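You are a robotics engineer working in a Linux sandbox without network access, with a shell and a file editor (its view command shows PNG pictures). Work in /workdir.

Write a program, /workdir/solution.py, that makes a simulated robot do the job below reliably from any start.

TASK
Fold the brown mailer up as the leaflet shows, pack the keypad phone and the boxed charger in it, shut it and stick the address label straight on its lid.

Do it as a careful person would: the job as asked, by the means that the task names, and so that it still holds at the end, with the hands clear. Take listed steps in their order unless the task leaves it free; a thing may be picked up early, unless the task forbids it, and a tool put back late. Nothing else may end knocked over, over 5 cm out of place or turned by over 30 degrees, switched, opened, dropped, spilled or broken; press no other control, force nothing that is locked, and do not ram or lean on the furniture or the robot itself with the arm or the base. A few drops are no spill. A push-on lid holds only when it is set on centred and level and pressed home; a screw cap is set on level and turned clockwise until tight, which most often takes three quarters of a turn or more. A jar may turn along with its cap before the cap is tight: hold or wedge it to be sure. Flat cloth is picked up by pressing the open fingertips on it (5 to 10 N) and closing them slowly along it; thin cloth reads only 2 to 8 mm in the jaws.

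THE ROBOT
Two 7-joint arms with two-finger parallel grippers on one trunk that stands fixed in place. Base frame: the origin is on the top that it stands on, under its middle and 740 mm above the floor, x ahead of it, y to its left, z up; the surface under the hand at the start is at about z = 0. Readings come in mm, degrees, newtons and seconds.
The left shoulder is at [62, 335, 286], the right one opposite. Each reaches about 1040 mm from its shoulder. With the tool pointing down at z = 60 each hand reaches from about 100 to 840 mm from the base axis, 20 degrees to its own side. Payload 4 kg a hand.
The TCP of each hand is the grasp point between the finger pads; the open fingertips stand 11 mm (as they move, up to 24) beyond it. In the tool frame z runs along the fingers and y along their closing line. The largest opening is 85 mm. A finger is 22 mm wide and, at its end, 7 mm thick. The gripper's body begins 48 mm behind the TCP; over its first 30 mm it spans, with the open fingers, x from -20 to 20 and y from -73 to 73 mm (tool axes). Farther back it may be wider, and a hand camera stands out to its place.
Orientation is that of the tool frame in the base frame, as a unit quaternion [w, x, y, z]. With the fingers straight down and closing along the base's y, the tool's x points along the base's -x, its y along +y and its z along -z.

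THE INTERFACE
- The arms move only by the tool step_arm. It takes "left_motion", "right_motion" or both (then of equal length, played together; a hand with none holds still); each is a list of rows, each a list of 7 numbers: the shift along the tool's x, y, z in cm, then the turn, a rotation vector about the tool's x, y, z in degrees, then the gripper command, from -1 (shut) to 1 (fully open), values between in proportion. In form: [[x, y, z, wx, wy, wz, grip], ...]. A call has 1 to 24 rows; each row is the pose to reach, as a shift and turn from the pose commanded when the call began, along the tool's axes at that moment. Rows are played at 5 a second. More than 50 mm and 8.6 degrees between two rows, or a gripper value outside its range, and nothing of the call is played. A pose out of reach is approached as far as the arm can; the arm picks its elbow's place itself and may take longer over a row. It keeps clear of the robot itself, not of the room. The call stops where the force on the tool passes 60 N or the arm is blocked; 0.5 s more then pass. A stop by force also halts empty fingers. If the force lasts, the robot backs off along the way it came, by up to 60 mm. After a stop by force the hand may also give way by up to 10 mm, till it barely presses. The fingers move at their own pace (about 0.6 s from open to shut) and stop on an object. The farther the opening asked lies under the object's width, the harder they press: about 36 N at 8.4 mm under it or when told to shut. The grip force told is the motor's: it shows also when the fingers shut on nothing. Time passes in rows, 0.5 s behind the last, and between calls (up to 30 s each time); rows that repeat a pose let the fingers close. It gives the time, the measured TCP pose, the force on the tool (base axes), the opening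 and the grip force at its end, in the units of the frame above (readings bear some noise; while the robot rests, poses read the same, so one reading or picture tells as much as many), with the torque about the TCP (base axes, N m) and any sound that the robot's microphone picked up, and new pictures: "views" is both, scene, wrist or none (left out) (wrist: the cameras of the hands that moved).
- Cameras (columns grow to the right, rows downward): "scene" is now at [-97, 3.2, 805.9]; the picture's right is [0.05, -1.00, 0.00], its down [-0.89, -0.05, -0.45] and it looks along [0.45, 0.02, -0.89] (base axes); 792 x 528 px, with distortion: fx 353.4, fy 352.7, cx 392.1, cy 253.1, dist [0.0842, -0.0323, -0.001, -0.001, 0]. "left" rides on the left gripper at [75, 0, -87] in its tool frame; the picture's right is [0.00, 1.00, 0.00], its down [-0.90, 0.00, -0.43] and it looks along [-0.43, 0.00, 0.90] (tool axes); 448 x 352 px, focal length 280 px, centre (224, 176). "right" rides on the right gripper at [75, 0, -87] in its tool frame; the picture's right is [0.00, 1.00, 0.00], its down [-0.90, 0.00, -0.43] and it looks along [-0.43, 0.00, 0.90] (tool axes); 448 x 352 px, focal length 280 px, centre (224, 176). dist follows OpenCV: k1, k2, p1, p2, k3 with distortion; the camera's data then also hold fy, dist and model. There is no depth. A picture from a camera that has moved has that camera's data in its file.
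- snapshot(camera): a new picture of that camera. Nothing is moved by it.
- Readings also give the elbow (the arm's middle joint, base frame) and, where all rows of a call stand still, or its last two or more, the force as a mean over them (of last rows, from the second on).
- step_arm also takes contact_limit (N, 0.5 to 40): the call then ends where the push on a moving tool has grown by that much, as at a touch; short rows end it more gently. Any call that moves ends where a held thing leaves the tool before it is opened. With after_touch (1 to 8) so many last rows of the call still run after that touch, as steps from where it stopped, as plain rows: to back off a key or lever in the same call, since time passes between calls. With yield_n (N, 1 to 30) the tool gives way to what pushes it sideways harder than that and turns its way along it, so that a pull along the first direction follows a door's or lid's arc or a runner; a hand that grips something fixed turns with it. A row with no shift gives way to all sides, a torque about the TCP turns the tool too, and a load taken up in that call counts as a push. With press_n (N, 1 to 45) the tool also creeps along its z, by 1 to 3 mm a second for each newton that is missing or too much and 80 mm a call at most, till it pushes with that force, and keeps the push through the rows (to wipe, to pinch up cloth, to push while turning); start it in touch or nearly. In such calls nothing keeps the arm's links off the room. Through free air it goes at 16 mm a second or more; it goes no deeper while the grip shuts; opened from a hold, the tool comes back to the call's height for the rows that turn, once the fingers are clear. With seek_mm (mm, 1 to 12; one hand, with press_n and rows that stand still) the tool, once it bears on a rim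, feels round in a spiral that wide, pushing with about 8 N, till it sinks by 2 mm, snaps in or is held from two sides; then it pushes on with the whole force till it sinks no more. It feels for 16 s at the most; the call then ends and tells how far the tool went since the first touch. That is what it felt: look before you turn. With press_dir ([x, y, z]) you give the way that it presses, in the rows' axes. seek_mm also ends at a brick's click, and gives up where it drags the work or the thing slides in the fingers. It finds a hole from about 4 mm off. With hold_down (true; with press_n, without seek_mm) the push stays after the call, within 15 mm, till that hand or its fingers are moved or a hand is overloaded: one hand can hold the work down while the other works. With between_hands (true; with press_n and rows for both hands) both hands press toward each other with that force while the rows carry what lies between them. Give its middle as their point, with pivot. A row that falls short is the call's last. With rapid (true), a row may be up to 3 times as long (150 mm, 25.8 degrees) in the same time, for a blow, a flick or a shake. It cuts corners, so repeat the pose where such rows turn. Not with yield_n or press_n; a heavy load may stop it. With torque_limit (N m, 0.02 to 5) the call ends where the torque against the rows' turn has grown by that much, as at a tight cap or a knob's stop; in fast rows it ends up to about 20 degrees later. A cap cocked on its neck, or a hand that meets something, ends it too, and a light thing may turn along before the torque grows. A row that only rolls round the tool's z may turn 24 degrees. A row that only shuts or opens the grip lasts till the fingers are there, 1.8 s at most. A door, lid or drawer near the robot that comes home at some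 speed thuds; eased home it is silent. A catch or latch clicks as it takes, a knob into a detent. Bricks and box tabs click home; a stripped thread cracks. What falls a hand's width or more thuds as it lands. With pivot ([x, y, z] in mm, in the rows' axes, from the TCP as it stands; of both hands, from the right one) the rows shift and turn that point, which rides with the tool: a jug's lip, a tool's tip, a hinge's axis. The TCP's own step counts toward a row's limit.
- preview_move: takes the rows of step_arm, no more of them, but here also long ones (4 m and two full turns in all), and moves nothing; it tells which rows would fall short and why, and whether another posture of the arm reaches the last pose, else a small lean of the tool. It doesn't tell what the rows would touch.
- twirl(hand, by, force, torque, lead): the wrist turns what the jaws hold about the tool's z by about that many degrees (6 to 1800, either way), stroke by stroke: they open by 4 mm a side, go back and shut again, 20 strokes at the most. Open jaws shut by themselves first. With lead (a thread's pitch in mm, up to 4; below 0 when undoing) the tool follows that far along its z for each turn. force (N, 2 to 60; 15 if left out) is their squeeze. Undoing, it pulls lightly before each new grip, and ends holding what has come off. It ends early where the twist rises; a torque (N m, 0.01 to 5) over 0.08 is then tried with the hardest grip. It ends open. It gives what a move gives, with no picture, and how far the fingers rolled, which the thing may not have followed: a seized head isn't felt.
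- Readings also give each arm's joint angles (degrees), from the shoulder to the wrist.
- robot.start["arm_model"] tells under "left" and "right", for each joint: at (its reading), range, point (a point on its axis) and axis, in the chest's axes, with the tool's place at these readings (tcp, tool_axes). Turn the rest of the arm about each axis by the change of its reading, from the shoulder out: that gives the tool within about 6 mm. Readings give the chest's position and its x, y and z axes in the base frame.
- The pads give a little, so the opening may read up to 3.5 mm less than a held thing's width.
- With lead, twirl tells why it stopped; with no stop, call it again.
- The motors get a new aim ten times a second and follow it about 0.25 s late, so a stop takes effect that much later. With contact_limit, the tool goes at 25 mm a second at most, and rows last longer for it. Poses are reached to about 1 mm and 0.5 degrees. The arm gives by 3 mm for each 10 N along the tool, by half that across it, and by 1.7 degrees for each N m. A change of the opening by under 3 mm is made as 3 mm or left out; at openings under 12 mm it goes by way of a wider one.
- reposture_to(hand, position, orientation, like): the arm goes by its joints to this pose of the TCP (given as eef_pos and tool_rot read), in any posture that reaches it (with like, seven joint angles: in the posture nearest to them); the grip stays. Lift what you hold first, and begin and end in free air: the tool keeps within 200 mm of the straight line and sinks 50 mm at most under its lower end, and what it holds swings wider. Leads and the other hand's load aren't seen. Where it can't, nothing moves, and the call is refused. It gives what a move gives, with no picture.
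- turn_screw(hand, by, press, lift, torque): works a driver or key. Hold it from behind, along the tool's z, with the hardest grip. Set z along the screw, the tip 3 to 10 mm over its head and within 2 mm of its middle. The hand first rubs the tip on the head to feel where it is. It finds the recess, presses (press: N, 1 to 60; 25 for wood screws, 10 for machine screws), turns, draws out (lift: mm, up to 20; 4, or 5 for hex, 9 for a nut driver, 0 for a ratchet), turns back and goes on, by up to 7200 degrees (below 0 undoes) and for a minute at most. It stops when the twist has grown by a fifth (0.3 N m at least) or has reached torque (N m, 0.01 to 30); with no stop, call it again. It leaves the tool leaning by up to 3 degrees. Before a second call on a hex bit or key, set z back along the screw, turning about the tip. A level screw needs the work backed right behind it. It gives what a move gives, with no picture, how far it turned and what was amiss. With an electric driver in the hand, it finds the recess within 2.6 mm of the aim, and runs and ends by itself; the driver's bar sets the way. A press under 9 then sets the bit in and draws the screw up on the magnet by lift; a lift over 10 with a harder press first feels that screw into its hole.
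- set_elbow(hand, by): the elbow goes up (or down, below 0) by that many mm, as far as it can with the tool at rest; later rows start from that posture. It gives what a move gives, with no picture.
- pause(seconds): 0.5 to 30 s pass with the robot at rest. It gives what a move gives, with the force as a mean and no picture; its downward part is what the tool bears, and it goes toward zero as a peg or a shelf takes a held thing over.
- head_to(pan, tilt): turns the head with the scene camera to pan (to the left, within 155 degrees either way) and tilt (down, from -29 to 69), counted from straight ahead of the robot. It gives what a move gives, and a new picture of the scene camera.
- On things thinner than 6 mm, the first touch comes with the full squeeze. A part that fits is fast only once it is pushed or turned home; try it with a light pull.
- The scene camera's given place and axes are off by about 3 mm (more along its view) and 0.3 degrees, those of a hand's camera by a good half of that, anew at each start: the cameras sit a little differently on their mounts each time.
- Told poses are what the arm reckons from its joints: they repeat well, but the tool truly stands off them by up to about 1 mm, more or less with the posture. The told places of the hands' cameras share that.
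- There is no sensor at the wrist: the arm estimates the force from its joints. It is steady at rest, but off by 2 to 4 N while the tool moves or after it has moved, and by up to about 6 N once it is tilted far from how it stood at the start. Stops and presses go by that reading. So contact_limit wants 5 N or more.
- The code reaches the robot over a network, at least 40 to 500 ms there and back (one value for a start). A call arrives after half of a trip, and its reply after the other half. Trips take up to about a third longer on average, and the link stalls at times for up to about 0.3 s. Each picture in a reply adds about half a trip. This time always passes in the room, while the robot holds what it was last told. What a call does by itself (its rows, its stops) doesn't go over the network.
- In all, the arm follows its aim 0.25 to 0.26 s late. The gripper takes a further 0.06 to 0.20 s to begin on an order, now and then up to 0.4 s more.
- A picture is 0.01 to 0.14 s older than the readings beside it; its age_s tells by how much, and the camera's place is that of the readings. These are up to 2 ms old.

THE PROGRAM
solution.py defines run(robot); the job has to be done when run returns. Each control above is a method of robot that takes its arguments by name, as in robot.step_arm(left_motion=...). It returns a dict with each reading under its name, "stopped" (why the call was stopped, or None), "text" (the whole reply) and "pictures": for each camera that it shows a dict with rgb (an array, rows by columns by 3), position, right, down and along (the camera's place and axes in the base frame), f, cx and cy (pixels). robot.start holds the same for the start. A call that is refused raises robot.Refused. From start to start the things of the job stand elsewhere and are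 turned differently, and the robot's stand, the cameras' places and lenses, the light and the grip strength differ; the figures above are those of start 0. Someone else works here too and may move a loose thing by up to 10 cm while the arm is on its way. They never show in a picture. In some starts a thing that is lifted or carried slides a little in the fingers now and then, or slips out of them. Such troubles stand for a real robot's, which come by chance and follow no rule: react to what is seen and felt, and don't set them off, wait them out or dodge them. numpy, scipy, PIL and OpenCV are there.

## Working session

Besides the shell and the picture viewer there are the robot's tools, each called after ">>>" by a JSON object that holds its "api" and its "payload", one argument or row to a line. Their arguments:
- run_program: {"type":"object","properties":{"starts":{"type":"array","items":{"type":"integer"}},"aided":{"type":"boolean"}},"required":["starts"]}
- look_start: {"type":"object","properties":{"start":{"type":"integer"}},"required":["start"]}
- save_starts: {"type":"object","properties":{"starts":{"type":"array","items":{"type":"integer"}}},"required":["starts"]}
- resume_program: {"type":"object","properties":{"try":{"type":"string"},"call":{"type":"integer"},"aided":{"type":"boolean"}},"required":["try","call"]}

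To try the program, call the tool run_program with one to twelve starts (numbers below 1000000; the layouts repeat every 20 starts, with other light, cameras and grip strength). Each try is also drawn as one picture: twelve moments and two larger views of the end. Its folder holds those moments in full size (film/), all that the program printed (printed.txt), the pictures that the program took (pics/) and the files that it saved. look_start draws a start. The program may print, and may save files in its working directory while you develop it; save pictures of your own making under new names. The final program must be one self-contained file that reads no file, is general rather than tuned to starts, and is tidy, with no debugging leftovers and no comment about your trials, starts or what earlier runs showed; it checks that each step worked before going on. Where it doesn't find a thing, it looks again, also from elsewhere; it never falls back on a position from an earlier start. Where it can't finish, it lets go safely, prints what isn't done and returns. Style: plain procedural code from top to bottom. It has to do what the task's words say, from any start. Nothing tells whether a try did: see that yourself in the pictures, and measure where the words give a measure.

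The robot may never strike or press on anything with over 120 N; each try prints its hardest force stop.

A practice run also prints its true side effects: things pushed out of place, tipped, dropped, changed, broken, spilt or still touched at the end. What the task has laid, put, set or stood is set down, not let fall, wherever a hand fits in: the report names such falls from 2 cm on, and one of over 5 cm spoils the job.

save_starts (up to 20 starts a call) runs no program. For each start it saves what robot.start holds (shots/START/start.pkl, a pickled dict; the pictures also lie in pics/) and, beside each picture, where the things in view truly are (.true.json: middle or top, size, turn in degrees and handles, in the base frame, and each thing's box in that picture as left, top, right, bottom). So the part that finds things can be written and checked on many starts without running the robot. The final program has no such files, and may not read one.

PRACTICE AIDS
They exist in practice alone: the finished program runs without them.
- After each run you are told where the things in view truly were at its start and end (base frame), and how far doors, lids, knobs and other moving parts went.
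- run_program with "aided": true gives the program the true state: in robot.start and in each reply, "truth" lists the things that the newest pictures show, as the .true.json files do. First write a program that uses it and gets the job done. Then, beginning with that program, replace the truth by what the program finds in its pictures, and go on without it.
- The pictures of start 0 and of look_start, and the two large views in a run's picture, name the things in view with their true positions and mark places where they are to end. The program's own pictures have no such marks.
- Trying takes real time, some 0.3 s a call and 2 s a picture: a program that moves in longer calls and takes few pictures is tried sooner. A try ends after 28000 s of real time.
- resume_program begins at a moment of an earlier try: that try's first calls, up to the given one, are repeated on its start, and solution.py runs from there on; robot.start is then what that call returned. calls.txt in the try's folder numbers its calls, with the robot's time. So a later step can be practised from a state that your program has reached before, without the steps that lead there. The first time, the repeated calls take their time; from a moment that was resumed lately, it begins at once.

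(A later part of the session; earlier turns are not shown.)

View /workdir/tmp/end067.png

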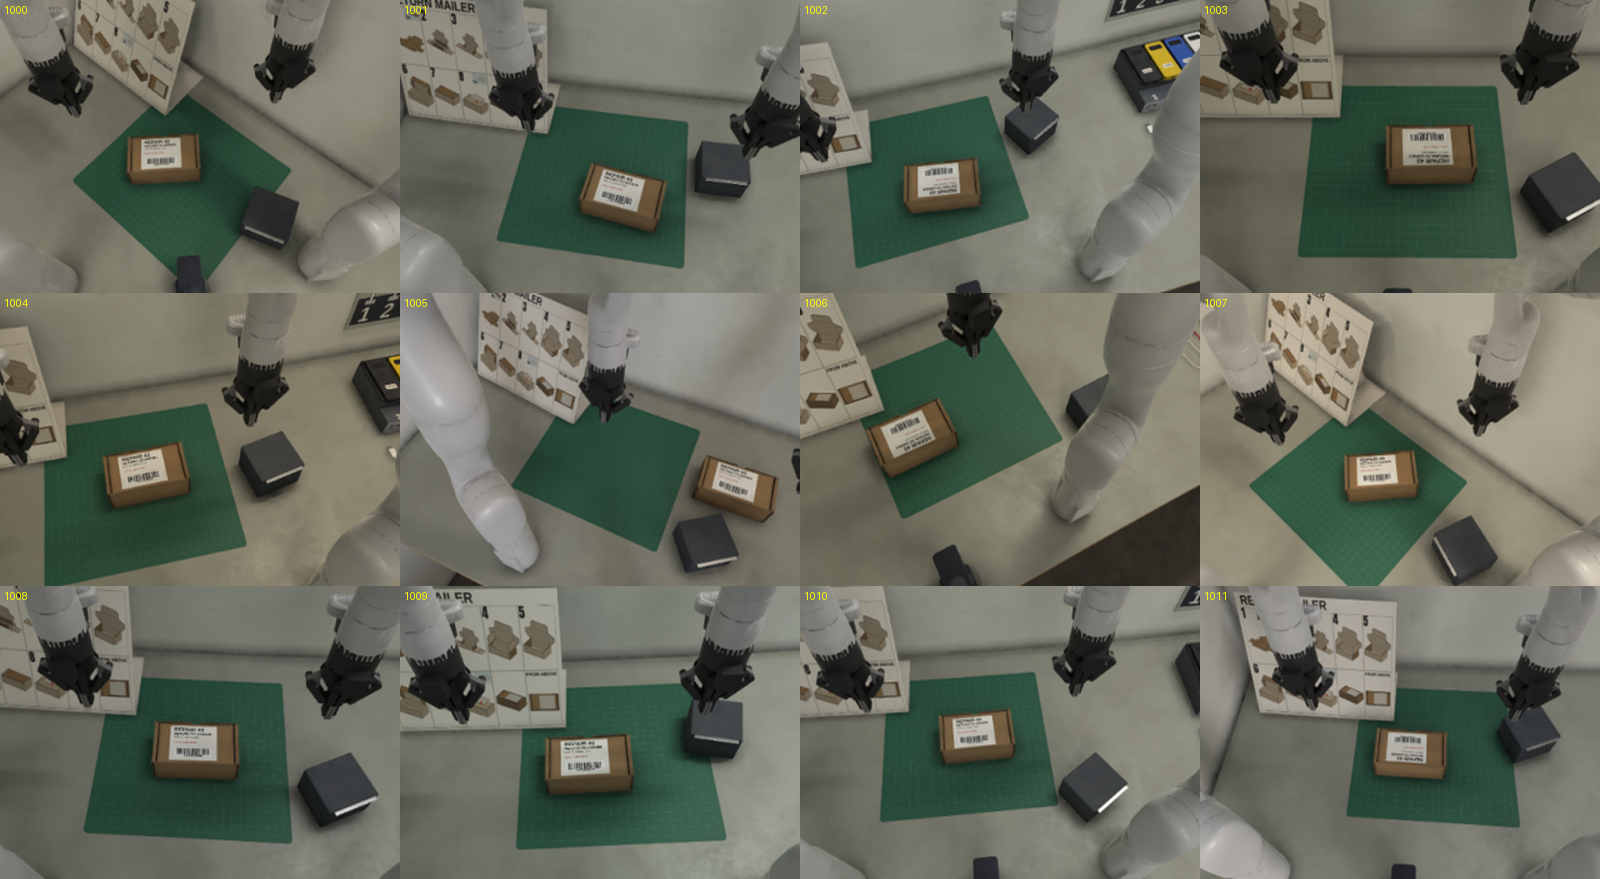

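```bash
cd /workdir && ls tmp | grep -i leaf; ls | head -30; sed -n '/^def run(/,$p' solution.py; sed -n 1,40p solution.py
```

```text
leaf.py
dev
old1
pics
runs
shots
solution.py
start0
tmp
def run(robot):
    wake(robot)
    for number, (_, step) in enumerate(STEPS):
        try:
            attempt(step)
        except Trouble as trouble:
            print(f"Stopped: {trouble}. Not done: {', '.join(name for name, _ in STEPS[number:])}.")
            give_up()
            return
    print("Done." if state["labelled"] else "Not done: the label is on the lid, but not straight within its edges.")
"""Fold a mailer from its flat blank, pack a phone and a charger in it, shut it and label it.

Lengths are in mm and angles in degrees. A pose is (position, rotation matrix, opening). A spot is (x, y, yaw) on
the table. In the mailer's frame u runs along its front wall and v toward its lid; a side is the sign of u.
"""
from contextlib import suppress
from itertools import permutations, product

import cv2
import numpy as np
from scipy.sparse import csr_array
from scipy.sparse.csgraph import dijkstra
from scipy.spatial.transform import Rotation

UP = np.array([0.0, 0.0, 1.0])
HANDS = {"left": 1, "right": -1}
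OTHER = {"left": "right", "right": "left"}
SIZES = {"phone": (112, 47, 16), "charger": (74, 44, 24)}

state = {}


class Trouble(Exception):
    """A step did not go as it should."""


def check(condition, complaint):
    if not condition:
        raise Trouble(complaint)


# ------------------------------------------------------------------ geometry

def vec(*values):
    return np.array(values, float)


def unit(v):
    return np.asarray(v, float) / np.linalg.norm(v)
```

>>> {"api": "run_program", "payload": {
  "starts": [1012,1013,1014,1015,1016,1017,1018,1019,1020,1021,1022,1023]
}}

```text
start 1012: the program ran to its end; ended at 1133 s after 566 calls; force stops 0; side effects: none; picture: runs/068_start1012/film.png
truly, at the start (base frame, mm): brown mailer middle [241.0, 40.0, 2.0], turned -173.0 degrees; keypad phone middle [362.0, 196.0, 8.0], turned 0.0 degrees; brown mailer inside top [241.0, 36.0, 3.0], turned -173.0 degrees; boxed charger middle [270.0, 282.0, 12.0], turned -172.0 degrees; address label middle [435.0, -404.0, 75.0], turned -99.0 degrees; leaflet middle [645.0, 304.0, 133.0], turned -91.0 degrees; brown mailer left lid wing middle [371.0, -114.0, 2.0], turned to 0.0 degrees (shut 90.0, open 0.0); brown mailer left back ear middle [369.0, -28.0, 2.0], turned to 0.0 degrees (shut 90.0, open 0.0); brown mailer left front ear middle [348.0, 139.0, 2.0], turned to -0.0 degrees (shut 90.0, open 0.0); brown mailer lid middle [262.0, -128.0, 2.0], turned to -0.0 degrees (shut 90.0, open 0.0); brown mailer back wall middle [252.0, -45.0, 2.0], turned to -0.0 degrees (shut 90.0, open 0.0); brown mailer left outer wall middle [370.0, 57.0, 2.0], turned to -0.0 degrees (shut 90.0, open 0.0); brown mailer left wall top middle [404.0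, 61.0, 2.0], turned to 0.0 degrees (shut 90.0, open 0.0); brown mailer left inner wall middle [438.0, 65.0, 2.0], turned to 0.0 degrees (shut 90.0, open 0.0); brown mailer tuck flap middle [272.0, -207.0, 2.0], turned to -0.0 degrees (shut 90.0, open 0.0); brown mailer front wall middle [230.0, 125.0, 2.0], turned to 0.0 degrees (shut 90.0, open 0.0)
truly, at the end (base frame, mm): address label middle [355.0, 10.0, 64.0], turned -101.0 degrees; brown mailer right wall top middle [371.0, 96.0, 65.0], turned to 89.1 degrees (shut 90.0, open 0.0); brown mailer left wall top middle [336.0, -91.0, 65.0], turned to 85.0 degrees (shut 90.0, open 0.0); brown mailer right outer wall middle [372.0, 99.0, 33.0], turned to 89.6 degrees (shut 90.0, open 0.0); brown mailer right inner wall middle [370.0, 92.0, 34.0], turned to 90.3 degrees (shut 90.0, open 0.0); brown mailer left outer wall middle [336.0, -94.0, 33.0], turned to 89.6 degrees (shut 90.0, open 0.0); brown mailer left lid wing middle [337.0, -81.0, 39.0], turned to 95.6 degrees (shut 90.0, open 0.0); brown mailer left inner wall middle [337.0, -87.0, 34.0], turned to 94.4 degrees (shut 90.0, open 0.0); brown mailer lid middle [353.0, 3.0, 62.0], turned to 91.2 degrees (shut 90.0, open 0.0); label feeder middle [472.0, -409.0, 38.0], turned -99.0 degrees; brown mailer front wall middle [407.0, -7.0, 33.0], turned to 89.2 degrees (shut 90.0, open 0.0); brown mailer tuck flap middle [404.0, -7.0, 32.0], turned to 88.4 degrees (shut 90.0, open 0.0); brown mailer back wall middle [301.0, 12.0, 33.0], turned to 91.2 degrees (shut 90.0, open 0.0); leaflet middle [645.0, 304.0, 133.0], turned -91.0 degrees
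truly, parts that move: brown mailer left lid wing turns from 90 (shut) to 0 (open) degrees: 0 at the start, 0 to 164 on the way, 95.6 at the end; brown mailer left back ear turns from 90 (shut) to 0 (open) degrees: 0 at the start, -44.3 to 158 on the way, 89.5 at the end; brown mailer left front ear turns from 90 (shut) to 0 (open) degrees: -0 at the start, -5.8 to 159.1 on the way, 89.5 at the end; brown mailer lid turns from 90 (shut) to 0 (open) degrees: -0 at the start, -52.9 to 91.5 on the way, 91.2 at the end; brown mailer back wall turns from 90 (shut) to 0 (open) degrees: -0 at the start, -0.1 to 152.2 on the way, 91.2 at the end; brown mailer left outer wall turns from 90 (shut) to 0 (open) degrees: -0 at the start, -0.2 to 90.4 on the way, 89.6 at the end; brown mailer left wall top turns from 90 (shut) to 0 (open) degrees: 0 at the start, 0 to 89.3 on the way, 85 at the end; brown mailer left inner wall turns from 90 (shut) to 0 (open) degrees: 0 at the start, 0 to 110.9 on the way, 94.4 at the end
Done.

start 1013: the program ran to its end; ended at 1137 s after 583 calls; force stops 0; side effects: none; picture: runs/068_start1013/film.png
truly, at the start (base frame, mm): brown mailer middle [331.0, 19.0, 2.0], turned -179.0 degrees; keypad phone middle [299.0, 226.0, 8.0], turned 157.0 degrees; brown mailer inside top [331.0, 15.0, 3.0], turned -179.0 degrees; boxed charger middle [455.0, 311.0, 12.0], turned -82.0 degrees; address label middle [395.0, -414.0, 75.0], turned -92.0 degrees; brown mailer left lid wing middle [445.0, -147.0, 2.0], turned to 0.0 degrees (shut 90.0, open 0.0); brown mailer left back ear middle [451.0, -62.0, 2.0], turned to 0.0 degrees (shut 90.0, open 0.0); brown mailer lid middle [335.0, -150.0, 2.0], turned to -0.0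 degrees (shut 90.0, open 0.0); brown mailer back wall middle [333.0, -66.0, 2.0], turned to -0.0 degrees (shut 90.0, open 0.0); brown mailer tuck flap middle [337.0, -230.0, 2.0], turned to -0.0 degrees (shut 90.0, open 0.0); brown mailer left outer wall middle [461.0, 23.0, 2.0], turned to -0.0 degrees (shut 90.0, open 0.0); leaflet middle [646.0, 304.0, 133.0], turned -90.0 degrees; brown mailer left front ear middle [447.0, 106.0, 2.0], turned to -0.0 degrees (shut 90.0, open 0.0); brown mailer left wall top middle [495.0, 24.0, 2.0], turned to 0.0 degrees (shut 90.0, open 0.0); brown mailer front wall middle [328.0, 105.0, 2.0], turned to 0.0 degrees (shut 90.0, open 0.0); brown mailer left inner wall middle [530.0, 24.0, 2.0], turned to 0.0 degrees (shut 90.0, open 0.0)
truly, at the end (base frame, mm): address label middle [396.0, 8.0, 64.0], turned 91.0 degrees; brown mailer right wall top middle [395.0, 97.0, 65.0], turned to 87.4 degrees (shut 90.0, open 0.0); brown mailer left wall top middle [401.0, -93.0, 65.0], turned to 88.8 degrees (shut 90.0, open 0.0); brown mailer right outer wall middle [395.0, 100.0, 33.0], turned to 89.6 degrees (shut 90.0, open 0.0); brown mailer left outer wall middle [401.0, -97.0, 33.0], turned to 89.6 degrees (shut 90.0, open 0.0); brown mailer right lid wing middle [394.0, 85.0, 39.0], turned to 97.9 degrees (shut 90.0, open 0.0); brown mailer right inner wall middle [395.0, 93.0, 34.0], turned to 91.9 degrees (shut 90.0, open 0.0); brown mailer left lid wing middle [399.0, -83.0, 39.0], turned to 95.6 degrees (shut 90.0, open 0.0); brown mailer left inner wall middle [401.0, -90.0, 34.0], turned to 90.6 degrees (shut 90.0, open 0.0); brown mailer lid middle [398.0, 2.0, 62.0], turned to 91.1 degrees (shut 90.0, open 0.0); label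 feeder middle [432.0, -415.0, 38.0], turned -92.0 degrees; brown mailer back wall middle [344.0, 0.0, 33.0], turned to 91.2 degrees (shut 90.0, open 0.0); brown mailer tuck flap middle [449.0, 3.0, 32.0], turned to 88.5 degrees (shut 90.0, open 0.0); brown mailer front wall middle [452.0, 3.0, 33.0], turned to 89.2 degrees (shut 90.0, open 0.0); leaflet middle [646.0, 304.0, 133.0], turned -90.0 degrees
truly, parts that move: brown mailer left lid wing turns from 90 (shut) to 0 (open) degrees: 0 at the start, 0 to 168.2 on the way, 95.6 at the end; brown mailer left back ear turns from 90 (shut) to 0 (open) degrees: 0 at the start, -44.9 to 158.3 on the way, 89.5 at the end; brown mailer lid turns from 90 (shut) to 0 (open) degrees: -0 at the start, -51.4 to 91.4 on the way, 91.1 at the end; brown mailer back wall turns from 90 (shut) to 0 (open) degrees: -0 at the start, -0 to 152.4 on the way, 91.2 at the end; brown mailer tuck flap turns from 90 (shut) to 0 (open) degrees: -0 at the start, -0 to 142.1 on the way, 88.5 at the end; brown mailer left outer wall turns from 90 (shut) to 0 (open) degrees: -0 at the start, -0 to 90.4 on the way, 89.6 at the end; brown mailer left front ear turns from 90 (shut) to 0 (open) degrees: -0 at the start, -11.5 to 160.7 on the way, 89.5 at the end; brown mailer left wall top turns from 90 (shut) to 0 (open) degrees: 0 at the start, 0 to 92.7 on the way, 88.8 at the end
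Trying again: the fingers did not close on the charger
Done.

start 1014: the program ran to its end; ended at 1134 s after 575 calls; force stops 0; side effects: none; picture: runs/068_start1014/film.png
truly, at the start (base frame, mm): brown mailer middle [274.0, -85.0, 2.0], turned -14.0 degrees; keypad phone middle [138.0, 167.0, 8.0], turned -103.0 degrees; brown mailer inside top [275.0, -81.0, 3.0], turned -14.0 degrees; boxed charger middle [465.0, 278.0, 12.0], turned 69.0 degrees; address label middle [422.0, -349.0, 75.0], turned -77.0 degrees; label feeder middle [458.0, -340.0, 38.0], turned -77.0 degrees; brown mailer right lid wing middle [423.0, 52.0, 2.0], turned to 0.0 degrees (shut 90.0, open 0.0); brown mailer right inner wall middle [467.0, -135.0, 2.0], turned to 0.0 degrees (shut 90.0, open 0.0); brown mailer right wall top middle [434.0, -126.0, 2.0], turned to 0.0 degrees (shut 90.0, open 0.0); brown mailer tuck flap middle [336.0, 157.0, 2.0], turned to -0.0 degrees (shut 90.0, open 0.0); brown mailer right front ear middle [369.0, -196.0, 2.0], turned to -0.0 degrees (shut 90.0, open 0.0); brown mailer right outer wall middle [400.0, -118.0, 2.0], turned to -0.0 degrees (shut 90.0, open 0.0); brown mailer lid middle [317.0, 79.0, 2.0], turned to -0.0 degrees (shut 90.0, open 0.0); brown mailer right back ear middle [410.0, -33.0, 2.0], turned to 0.0 degrees (shut 90.0, open 0.0); brown mailer back wall middle [296.0, -2.0, 2.0], turned to -0.0 degrees (shut 90.0, open 0.0); leaflet middle [641.0, 315.0, 133.0], turned -90.0 degrees
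truly, at the end (base frame, mm): address label middle [354.0, 13.0, 64.0], turned 80.0 degrees; brown mailer right wall top middle [368.0, 99.0, 65.0], turned to 87.6 degrees (shut 90.0, open 0.0); brown mailer left wall top middle [336.0, -89.0, 65.0], turned to 85.0 degrees (shut 90.0, open 0.0); brown mailer right outer wall middle [368.0, 102.0, 33.0], turned to 89.6 degrees (shut 90.0, open 0.0); brown mailer right inner wall middle [367.0, 95.0, 34.0], turned to 91.7 degrees (shut 90.0, open 0.0); brown mailer left outer wall middle [335.0, -92.0, 33.0], turned to 89.6 degrees (shut 90.0, open 0.0); label feeder middle [458.0, -340.0, 38.0], turned -77.0 degrees; brown mailer left lid wing middle [336.0, -79.0, 40.0], turned to 95.2 degrees (shut 90.0, open 0.0); brown mailer left inner wall middle [336.0, -85.0, 34.0], turned to 94.3 degrees (shut 90.0, open 0.0); brown mailer lid middle [351.0, 5.0, 63.0], turned to 90.8 degrees (shut 90.0, open 0.0); brown mailer back wall middle [299.0, 14.0, 33.0], turned to 91.2 degrees (shut 90.0, open 0.0); brown mailer front wall middle [405.0, -4.0, 33.0], turned to 89.2 degrees (shut 90.0, open 0.0); brown mailer tuck flap middle [402.0, -4.0, 33.0], turned to 88.8 degrees (shut 90.0, open 0.0); leaflet middle [641.0, 315.0, 133.0], turned -90.0 degrees
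truly, parts that move: brown mailer right lid wing turns from 90 (shut) to 0 (open) degrees: 0 at the start, 0 to 169.2 on the way, 99.9 at the end; brown mailer right inner wall turns from 90 (shut) to 0 (open) degrees: 0 at the start, 0 to 109.6 on the way, 91.7 at the end; brown mailer right wall top turns from 90 (shut) to 0 (open) degrees: 0 at the start, -1 to 92.3 on the way, 87.6 at the end; brown mailer tuck flap turns from 90 (shut) to 0 (open) degrees: -0 at the start, -0 to 140.8 on the way, 88.8 at the end; brown mailer right front ear turns from 90 (shut) to 0 (open) degrees: -0 at the start, -8.9 to 157.7 on the way, 89.5 at the end; brown mailer right outer wall turns from 90 (shut) to 0 (open) degrees: -0 at the start, -0.1 to 90.4 on the way, 89.6 at the end; brown mailer lid turns from 90 (shut) to 0 (open) degrees: -0 at the start, -53.3 to 91.4 on the way, 90.8 at the end; brown mailer right back ear turns from 90 (shut) to 0 (open) degrees: 0 at the start, -47 to 167.3 on the way, 89.5 at the end
Trying again: stopped in row 5 (left hand): the force on the tool changed by as much as was asked; the commanded pose now lies on the row's line, as far along as the tool got
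Done.

start 1015: the program ran to its end; ended at 1003 s after 543 calls; force stops 0; side effects: none; picture: runs/068_start1015/film.png
truly, at the start (base frame, mm): brown mailer middle [488.0, 41.0, 2.0], turned 98.0 degrees; keypad phone middle [457.0, 451.0, 8.0], turned 151.0 degrees; brown mailer inside top [484.0, 41.0, 3.0], turned 98.0 degrees; boxed charger middle [266.0, 268.0, 12.0], turned -125.0 degrees; address label middle [249.0, -249.0, 75.0], turned -86.0 degrees; leaflet middle [641.0, 415.0, 133.0], turned -90.0 degrees; brown mailer right inner wall middle [459.0, 238.0, 2.0], turned to 0.0 degrees (shut 90.0, open 0.0); brown mailer left lid wing middle [337.0, -93.0, 2.0], turned to 0.0 degrees (shut 90.0, open 0.0); brown mailer left back ear middle [423.0, -88.0, 2.0], turned to 0.0 degrees (shut 90.0, open 0.0); brown mailer back wall middle [404.0, 29.0, 2.0], turned to -0.0 degrees (shut 90.0, open 0.0); brown mailer lid middle [321.0, 16.0, 2.0], turned to -0.0 degrees (shut 90.0, open 0.0); brown mailer right wall top middle [464.0, 204.0, 2.0], turned to 0.0 degrees (shut 90.0, open 0.0); brown mailer tuck flap middle [241.0, 5.0, 2.0], turned to -0.0 degrees (shut 90.0, open 0.0); brown mailer left outer wall middle [507.0, -87.0, 2.0], turned to -0.0 degrees (shut 90.0, open 0.0); brown mailer right outer wall middle [469.0, 170.0, 2.0], turned to -0.0 degrees (shut 90.0, open 0.0); brown mailer right front ear middle [554.0, 171.0, 2.0], turned to -0.0 degrees (shut 90.0, open 0.0)
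truly, at the end (base frame, mm): address label middle [408.0, 39.0, 65.0], turned -88.0 degrees; brown mailer right wall top middle [408.0, 126.0, 65.0], turned to 90.1 degrees (shut 90.0, open 0.0); label feeder middle [287.0, -247.0, 38.0], turned -86.0 degrees; brown mailer right outer wall middle [408.0, 130.0, 33.0], turned to 89.6 degrees (shut 90.0, open 0.0); brown mailer right lid wing middle [408.0, 115.0, 40.0], turned to 98.3 degrees (shut 90.0, open 0.0); brown mailer right inner wall middle [408.0, 123.0, 34.0], turned to 89.3 degrees (shut 90.0, open 0.0); brown mailer left wall top middle [413.0, -64.0, 65.0], turned to 87.4 degrees (shut 90.0, open 0.0); brown mailer lid middle [410.0, 31.0, 63.0], turned to 90.4 degrees (shut 90.0, open 0.0); brown mailer left outer wall middle [414.0, -67.0, 33.0], turned to 89.6 degrees (shut 90.0, open 0.0); brown mailer left lid wing middle [412.0, -54.0, 40.0], turned to 94.8 degrees (shut 90.0, open 0.0); brown mailer left inner wall middle [413.0, -60.0, 34.0], turned to 91.9 degrees (shut 90.0, open 0.0); brown mailer back wall middle [357.0, 30.0, 33.0], turned to 91.2 degrees (shut 90.0, open 0.0); brown mailer tuck flap middle [462.0, 33.0, 33.0], turned to 89.2 degrees (shut 90.0, open 0.0); brown mailer front wall middle [465.0, 33.0, 33.0], turned to 89.2 degrees (shut 90.0, open 0.0); leaflet middle [641.0, 415.0, 133.0], turned -90.0 degrees
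truly, parts that move: brown mailer right inner wall turns from 90 (shut) to 0 (open) degrees: 0 at the start, 0 to 109.3 on the way, 89.3 at the end; brown mailer left lid wing turns from 90 (shut) to 0 (open) degrees: 0 at the start, 0 to 166.2 on the way, 94.8 at the end; brown mailer left back ear turns from 90 (shut) to 0 (open) degrees: 0 at the start, -20.2 to 159.6 on the way, 89.5 at the end; brown mailer back wall turns from 90 (shut) to 0 (open) degrees: -0 at the start, -0.1 to 152.2 on the way, 91.2 at the end; brown mailer lid turns from 90 (shut) to 0 (open) degrees: -0 at the start, -52.2 to 91.4 on the way, 90.4 at the end; brown mailer right wall top turns from 90 (shut) to 0 (open) degrees: 0 at the start, -0.7 to 98.6 on the way, 90.1 at the end; brown mailer tuck flap turns from 90 (shut) to 0 (open) degrees: -0 at the start, -0 to 139.1 on the way, 89.2 at the end; brown mailer left outer wall turns from 90 (shut) to 0 (open) degrees: -0 at the start, -0.1 to 90.4 on the way, 89.6 at the end
Done.

start 1016: the program ran to its end; ended at 1069 s after 601 calls; force stops 0; side effects: none; picture: runs/068_start1016/film.png
truly, at the start (base frame, mm): brown mailer middle [400.0, 33.0, 2.0], turned -102.0 degrees; keypad phone middle [161.0, 197.0, 8.0], turned -154.0 degrees; brown mailer inside top [404.0, 32.0, 3.0], turned -102.0 degrees; boxed charger middle [180.0, 412.0, 12.0], turned -1.0 degrees; address label middle [179.0, -230.0, 75.0], turned -118.0 degrees; leaflet middle [639.0, 406.0, 133.0], turned -89.0 degrees; brown mailer right back ear middle [457.0, -101.0, 2.0], turned to 0.0 degrees (shut 90.0, open 0.0); brown mailer right outer wall middle [372.0, -94.0, 2.0], turned to -0.0 degrees (shut 90.0, open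 0.0); brown mailer right lid wing middle [542.0, -111.0, 2.0], turned to 0.0 degrees (shut 90.0, open 0.0); brown mailer back wall middle [484.0, 15.0, 2.0], turned to -0.0 degrees (shut 90.0, open 0.0); brown mailer right wall top middle [365.0, -128.0, 2.0], turned to 0.0 degrees (shut 90.0, open 0.0); brown mailer right inner wall middle [358.0, -162.0, 2.0], turned to 0.0 degrees (shut 90.0, open 0.0); brown mailer lid middle [566.0, -3.0, 2.0], turned to -0.0 degrees (shut 90.0, open 0.0); brown mailer right front ear middle [293.0, -65.0, 2.0], turned to -0.0 degrees (shut 90.0, open 0.0); brown mailer front wall middle [317.0, 51.0, 2.0], turned to 0.0 degrees (shut 90.0, open 0.0); brown mailer left inner wall middle [443.0, 227.0, 2.0], turned to 0.0 degrees (shut 90.0, open 0.0)
truly, at the end (base frame, mm): address label middle [412.0, 7.0, 65.0], turned -89.0 degrees; brown mailer right wall top middle [411.0, 96.0, 65.0], turned to 88.1 degrees (shut 90.0, open 0.0); brown mailer left wall top middle [415.0, -95.0, 64.0], turned to 91.3 degrees (shut 90.0, open 0.0); brown mailer right outer wall middle [411.0, 99.0, 33.0], turned to 89.6 degrees (shut 90.0, open 0.0); brown mailer right lid wing middle [410.0, 85.0, 40.0], turned to 97.2 degrees (shut 90.0, open 0.0); brown mailer left outer wall middle [415.0, -98.0, 33.0], turned to 89.6 degrees (shut 90.0, open 0.0); brown mailer right inner wall middle [411.0, 92.0, 34.0], turned to 91.3 degrees (shut 90.0, open 0.0); brown mailer left lid wing middle [414.0, -84.0, 40.0], turned to 95.2 degrees (shut 90.0, open 0.0); brown mailer left inner wall middle [415.0, -91.0, 33.0], turned to 88.0 degrees (shut 90.0, open 0.0); brown mailer right front ear middle [441.0, 96.0, 32.0], turned to 89.5 degrees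 (shut 90.0, open 0.0); label feeder middle [212.0, -248.0, 38.0], turned -118.0 degrees; brown mailer left front ear middle [445.0, -94.0, 32.0], turned to 89.5 degrees (shut 90.0, open 0.0); brown mailer lid middle [413.0, 1.0, 63.0], turned to 90.4 degrees (shut 90.0, open 0.0); brown mailer back wall middle [360.0, -1.0, 33.0], turned to 91.2 degrees (shut 90.0, open 0.0); brown mailer tuck flap middle [464.0, 2.0, 33.0], turned to 89.2 degrees (shut 90.0, open 0.0); brown mailer front wall middle [467.0, 2.0, 33.0], turned to 89.1 degrees (shut 90.0, open 0.0)
truly, parts that move: brown mailer right back ear turns from 90 (shut) to 0 (open) degrees: 0 at the start, -44.7 to 164 on the way, 89.5 at the end; brown mailer right outer wall turns from 90 (shut) to 0 (open) degrees: -0 at the start, -0.1 to 90.5 on the way, 89.6 at the end; brown mailer right lid wing turns from 90 (shut) to 0 (open) degrees: 0 at the start, 0 to 167.4 on the way, 97.2 at the end; brown mailer back wall turns from 90 (shut) to 0 (open) degrees: -0 at the start, -0.1 to 152.3 on the way, 91.2 at the end; brown mailer right wall top turns from 90 (shut) to 0 (open) degrees: 0 at the start, -0.8 to 93.1 on the way, 88.1 at the end; brown mailer right inner wall turns from 90 (shut) to 0 (open) degrees: 0 at the start, 0 to 109.6 on the way, 91.3 at the end; brown mailer lid turns from 90 (shut) to 0 (open) degrees: -0 at the start, -51 to 91.5 on the way, 90.4 at the end; brown mailer right front ear turns from 90 (shut) to 0 (open) degrees: -0 at the start, -4.2 to 160.6 on the way, 89.5 at the end
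Trying again: the label was not where it had been
Trying again: the label was not where it had been
Trying again: the label was not where it had been
Trying again: the label was not where it had been
Done.

start 1017: the program ran to its end; ended at 226 s after 131 calls; force stops 0; side effects: none; picture: runs/068_start1017/film.png
truly, at the start (base frame, mm): brown mailer middle [397.0, -177.0, 2.0], turned -111.0 degrees; keypad phone middle [154.0, 209.0, 8.0], turned 18.0 degrees; brown mailer inside top [401.0, -178.0, 3.0], turned -111.0 degrees; boxed charger middle [118.0, -7.0, 12.0], turned 63.0 degrees; address label middle [352.0, -510.0, 75.0], turned -68.0 degrees; brown mailer left front ear middle [361.0, -36.0, 2.0], turned to -0.0 degrees (shut 90.0, open 0.0); brown mailer left outer wall middle [444.0, -56.0, 2.0], turned to -0.0 degrees (shut 90.0, open 0.0); brown mailer left wall top middle [457.0, -23.0, 2.0], turned to 0.0 degrees (shut 90.0, open 0.0); brown mailer left inner wall middle [469.0, 9.0, 2.0], turned to 0.0 degrees (shut 90.0, open 0.0); label feeder middle [386.0, -497.0, 38.0], turned -68.0 degrees; brown mailer front wall middle [318.0, -146.0, 2.0], turned to 0.0 degrees (shut 90.0, open 0.0); brown mailer left back ear middle [518.0, -96.0, 2.0], turned to 0.0 degrees (shut 90.0, open 0.0); brown mailer right back ear middle [433.0, -318.0, 2.0], turned to 0.0 degrees (shut 90.0, open 0.0); brown mailer right inner wall middle [325.0, -362.0, 2.0], turned to 0.0 degrees (shut 90.0, open 0.0); brown mailer right wall top middle [337.0, -330.0, 2.0], turned to 0.0 degrees (shut 90.0, open 0.0); brown mailer right lid wing middle [515.0, -341.0, 2.0], turned to 0.0 degrees (shut 90.0, open 0.0)
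truly, at the end (base frame, mm): brown mailer middle [399.0, -177.0, 2.0], turned -110.0 degrees; keypad phone middle [154.0, 209.0, 8.0], turned 18.0 degrees; brown mailer inside top [402.0, -179.0, 3.0], turned -110.0 degrees; boxed charger middle [118.0, -7.0, 12.0], turned 63.0 degrees; address label middle [352.0, -510.0, 75.0], turned -68.0 degrees; brown mailer front wall middle [343.0, -156.0, 32.0], turned to 79.7 degrees (shut 90.0, open 0.0); brown mailer right front ear middle [301.0, -268.0, 31.0], turned to -1.0 degrees (shut 90.0, open 0.0); brown mailer right outer wall middle [353.0, -299.0, 2.0], turned to 0.1 degrees (shut 90.0, open 0.0); brown mailer right wall top middle [341.0, -332.0, 2.0], turned to -0.1 degrees (shut 90.0, open 0.0); brown mailer back wall middle [479.0, -207.0, 2.0], turned to 0.0 degrees (shut 90.0, open 0.0); brown mailer right back ear middle [436.0, -318.0, 2.0], turned to 0.0 degrees (shut 90.0, open 0.0); brown mailer left front ear middle [384.0, -45.0, 31.0], turned to -1.0 degrees (shut 90.0, open 0.0); brown mailer right inner wall middle [329.0, -364.0, 2.0], turned to -0.0 degrees (shut 90.0, open 0.0); brown mailer left outer wall middle [444.0, -55.0, 2.0], turned to 0.1 degrees (shut 90.0, open 0.0); brown mailer lid middle [557.0, -236.0, 2.0], turned to -0.0 degrees (shut 90.0, open 0.0); brown mailer right lid wing middle [519.0, -339.0, 2.0], turned to -0.0 degrees (shut 90.0, open 0.0)
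truly, parts that move: brown mailer left front ear turns from 90 (shut) to 0 (open) degrees: -0 at the start, -4 to -0 on the way, -1 at the end; brown mailer left outer wall turns from 90 (shut) to 0 (open) degrees: -0 at the start, -0 to 0.1 on the way, 0.1 at the end; brown mailer left wall top turns from 90 (shut) to 0 (open) degrees: 0 at the start, -0.1 to 0 on the way, -0.1 at the end; brown mailer left inner wall turns from 90 (shut) to 0 (open) degrees: 0 at the start, 0 to 0 on the way, -0 at the end; brown mailer front wall turns from 90 (shut) to 0 (open) degrees: 0 at the start, 0 to 136.7 on the way, 79.7 at the end; brown mailer left back ear turns from 90 (shut) to 0 (open) degrees: 0 at the start, 0 to 0.1 on the way, 0.1 at the end; brown mailer right back ear turns from 90 (shut) to 0 (open) degrees: 0 at the start, 0 to 0 on the way, 0 at the end; brown mailer right inner wall turns from 90 (shut) to 0 (open) degrees: 0 at the start, 0 to 0 on the way, -0 at the end
Trying again: the phone is not where it was
Trying again: the phone is not where it was
Trying again: the phone is not where it was
Trying again: the phone is not where it was
Stopped: the phone is not where it was. Not done: raising the other end, raising the lid, folding the back wall, folding one side, folding the other side, placing the mailer, packing the phone, packing the charger, shutting the lid, laying the label, pressing the label, clearing the hands.

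start 1018: the program ran to its end; ended at 984 s after 527 calls; force stops 0; side effects: none; picture: runs/068_start1018/film.png
truly, at the start (base frame, mm): brown mailer middle [441.0, -66.0, 2.0], turned 104.0 degrees; keypad phone middle [205.0, 146.0, 8.0], turned 143.0 degrees; brown mailer inside top [437.0, -67.0, 3.0], turned 104.0 degrees; boxed charger middle [422.0, 321.0, 12.0], turned 157.0 degrees; address label middle [240.0, -404.0, 75.0], turned -70.0 degrees; brown mailer right inner wall middle [394.0, 127.0, 2.0], turned to 0.0 degrees (shut 90.0, open 0.0); brown mailer right wall top middle [402.0, 94.0, 2.0], turned to 0.0 degrees (shut 90.0, open 0.0); brown mailer left back ear middle [387.0, -201.0, 2.0], turned to 0.0 degrees (shut 90.0, open 0.0); brown mailer left outer wall middle [472.0, -192.0, 2.0], turned to -0.0 degrees (shut 90.0, open 0.0); brown mailer right outer wall middle [410.0, 60.0, 2.0], turned to -0.0 degrees (shut 90.0, open 0.0); brown mailer left wall top middle [480.0, -226.0, 2.0], turned to 0.0 degrees (shut 90.0, open 0.0); brown mailer right front ear middle [495.0, 69.0, 2.0], turned to -0.0 degrees (shut 90.0, open 0.0); brown mailer left inner wall middle [488.0, -260.0, 2.0], turned to 0.0 degrees (shut 90.0, open 0.0); brown mailer left lid wing middle [302.0, -213.0, 2.0], turned to 0.0 degrees (shut 90.0, open 0.0); leaflet middle [642.0, 308.0, 133.0], turned -91.0 degrees; brown mailer back wall middle [358.0, -86.0, 2.0], turned to -0.0 degrees (shut 90.0, open 0.0)
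truly, at the end (base frame, mm): address label middle [398.0, 5.0, 64.0], turned 91.0 degrees; brown mailer left wall top middle [399.0, -97.0, 65.0], turned to 87.1 degrees (shut 90.0, open 0.0); brown mailer right wall top middle [395.0, 94.0, 65.0], turned to 88.2 degrees (shut 90.0, open 0.0); brown mailer left outer wall middle [399.0, -100.0, 33.0], turned to 89.6 degrees (shut 90.0, open 0.0); brown mailer left lid wing middle [397.0, -87.0, 39.0], turned to 94.7 degrees (shut 90.0, open 0.0); brown mailer right outer wall middle [395.0, 97.0, 33.0], turned to 89.6 degrees (shut 90.0, open 0.0); brown mailer left inner wall middle [399.0, -93.0, 34.0], turned to 92.2 degrees (shut 90.0, open 0.0); brown mailer right inner wall middle [395.0, 90.0, 34.0], turned to 91.1 degrees (shut 90.0, open 0.0); label feeder middle [275.0, -391.0, 38.0], turned -70.0 degrees; brown mailer lid middle [397.0, -1.0, 62.0], turned to 91.2 degrees (shut 90.0, open 0.0); brown mailer back wall middle [344.0, -2.0, 33.0], turned to 91.2 degrees (shut 90.0, open 0.0); leaflet middle [642.0, 308.0, 133.0], turned -91.0 degrees; brown mailer tuck flap middle [448.0, -1.0, 32.0], turned to 88.4 degrees (shut 90.0, open 0.0); brown mailer front wall middle [452.0, 0.0, 33.0], turned to 89.2 degrees (shut 90.0, open 0.0)
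truly, parts that move: brown mailer right inner wall turns from 90 (shut) to 0 (open) degrees: 0 at the start, 0 to 110 on the way, 91.1 at the end; brown mailer right wall top turns from 90 (shut) to 0 (open) degrees: 0 at the start, -0.8 to 93.5 on the way, 88.2 at the end; brown mailer left back ear turns from 90 (shut) to 0 (open) degrees: 0 at the start, -51.6 to 156.6 on the way, 89.5 at the end; brown mailer left outer wall turns from 90 (shut) to 0 (open) degrees: -0 at the start, -0 to 90.4 on the way, 89.6 at the end; brown mailer right outer wall turns from 90 (shut) to 0 (open) degrees: -0 at the start, -0 to 90.5 on the way, 89.6 at the end; brown mailer left wall top turns from 90 (shut) to 0 (open) degrees: 0 at the start, 0 to 94.4 on the way, 87.1 at the end; brown mailer right front ear turns from 90 (shut) to 0 (open) degrees: -0 at the start, -7 to 160.9 on the way, 89.5 at the end; brown mailer left inner wall turns from 90 (shut) to 0 (open) degrees: 0 at the start, 0 to 109.4 on the way, 92.2 at the end
Done.

start 1019: the program ran to its end; ended at 1053 s after 543 calls; force stops 0; side effects: none; picture: runs/068_start1019/film.png
truly, at the start (base frame, mm): brown mailer middle [315.0, 219.0, 2.0], turned 65.0 degrees; keypad phone middle [247.0, 473.0, 8.0], turned 1.0 degrees; brown mailer inside top [311.0, 220.0, 3.0], turned 65.0 degrees; boxed charger middle [424.0, 512.0, 12.0], turned -100.0 degrees; address label middle [203.0, -204.0, 75.0], turned -124.0 degrees; brown mailer left front ear middle [340.0, 75.0, 2.0], turned to -0.0 degrees (shut 90.0, open 0.0); leaflet middle [632.0, 484.0, 133.0], turned -91.0 degrees; brown mailer left wall top middle [244.0, 70.0, 2.0], turned to 0.0 degrees (shut 90.0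, open 0.0); brown mailer left inner wall middle [229.0, 39.0, 2.0], turned to 0.0 degrees (shut 90.0, open 0.0); brown mailer left outer wall middle [259.0, 101.0, 2.0], turned to -0.0 degrees (shut 90.0, open 0.0); brown mailer front wall middle [392.0, 182.0, 2.0], turned to 0.0 degrees (shut 90.0, open 0.0); brown mailer right inner wall middle [400.0, 398.0, 2.0], turned to 0.0 degrees (shut 90.0, open 0.0); label feeder middle [234.0, -224.0, 38.0], turned -124.0 degrees; brown mailer left back ear middle [188.0, 148.0, 2.0], turned to 0.0 degrees (shut 90.0, open 0.0); brown mailer right wall top middle [385.0, 368.0, 2.0], turned to 0.0 degrees (shut 90.0, open 0.0); brown mailer right back ear middle [290.0, 362.0, 2.0], turned to 0.0 degrees (shut 90.0, open 0.0)
truly, at the end (base frame, mm): address label middle [412.0, 3.0, 65.0], turned -91.0 degrees; brown mailer left wall top middle [411.0, -97.0, 65.0], turned to 90.9 degrees (shut 90.0, open 0.0); brown mailer right wall top middle [413.0, 94.0, 65.0], turned to 89.0 degrees (shut 90.0, open 0.0); label feeder middle [234.0, -224.0, 38.0], turned -124.0 degrees; brown mailer left outer wall middle [411.0, -100.0, 33.0], turned to 89.6 degrees (shut 90.0, open 0.0); brown mailer right outer wall middle [413.0, 97.0, 33.0], turned to 89.6 degrees (shut 90.0, open 0.0); brown mailer left lid wing middle [410.0, -86.0, 40.0], turned to 95.6 degrees (shut 90.0, open 0.0); brown mailer right lid wing middle [412.0, 82.0, 40.0], turned to 98.7 degrees (shut 90.0, open 0.0); brown mailer left inner wall middle [411.0, -93.0, 33.0], turned to 88.4 degrees (shut 90.0, open 0.0); brown mailer right inner wall middle [413.0, 90.0, 34.0], turned to 90.4 degrees (shut 90.0, open 0.0); brown mailer left front ear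 middle [441.0, -97.0, 32.0], turned to 89.5 degrees (shut 90.0, open 0.0); brown mailer right front ear middle [444.0, 93.0, 32.0], turned to 89.5 degrees (shut 90.0, open 0.0); brown mailer lid middle [412.0, -1.0, 63.0], turned to 90.7 degrees (shut 90.0, open 0.0); brown mailer back wall middle [359.0, -1.0, 33.0], turned to 91.2 degrees (shut 90.0, open 0.0); brown mailer tuck flap middle [463.0, -2.0, 33.0], turned to 88.9 degrees (shut 90.0, open 0.0); brown mailer front wall middle [466.0, -2.0, 33.0], turned to 89.2 degrees (shut 90.0, open 0.0)
truly, parts that move: brown mailer left front ear turns from 90 (shut) to 0 (open) degrees: -0 at the start, -4.4 to 159.2 on the way, 89.5 at the end; brown mailer left wall top turns from 90 (shut) to 0 (open) degrees: 0 at the start, 0 to 93.4 on the way, 90.9 at the end; brown mailer left inner wall turns from 90 (shut) to 0 (open) degrees: 0 at the start, 0 to 108.7 on the way, 88.4 at the end; brown mailer left outer wall turns from 90 (shut) to 0 (open) degrees: -0 at the start, -0 to 90.4 on the way, 89.6 at the end; brown mailer front wall turns from 90 (shut) to 0 (open) degrees: 0 at the start, 0 to 137 on the way, 89.2 at the end; brown mailer right inner wall turns from 90 (shut) to 0 (open) degrees: 0 at the start, 0 to 108.8 on the way, 90.4 at the end; brown mailer left back ear turns from 90 (shut) to 0 (open) degrees: 0 at the start, -21.9 to 159.4 on the way, 89.5 at the end; brown mailer right wall top turns from 90 (shut) to 0 (open) degrees: 0 at the start, -0.8 to 93 on the way, 89 at the end
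Done.

start 1020: the program ran to its end; ended at 1069 s after 603 calls; force stops 0; side effects: none; picture: runs/068_start1020/film.png
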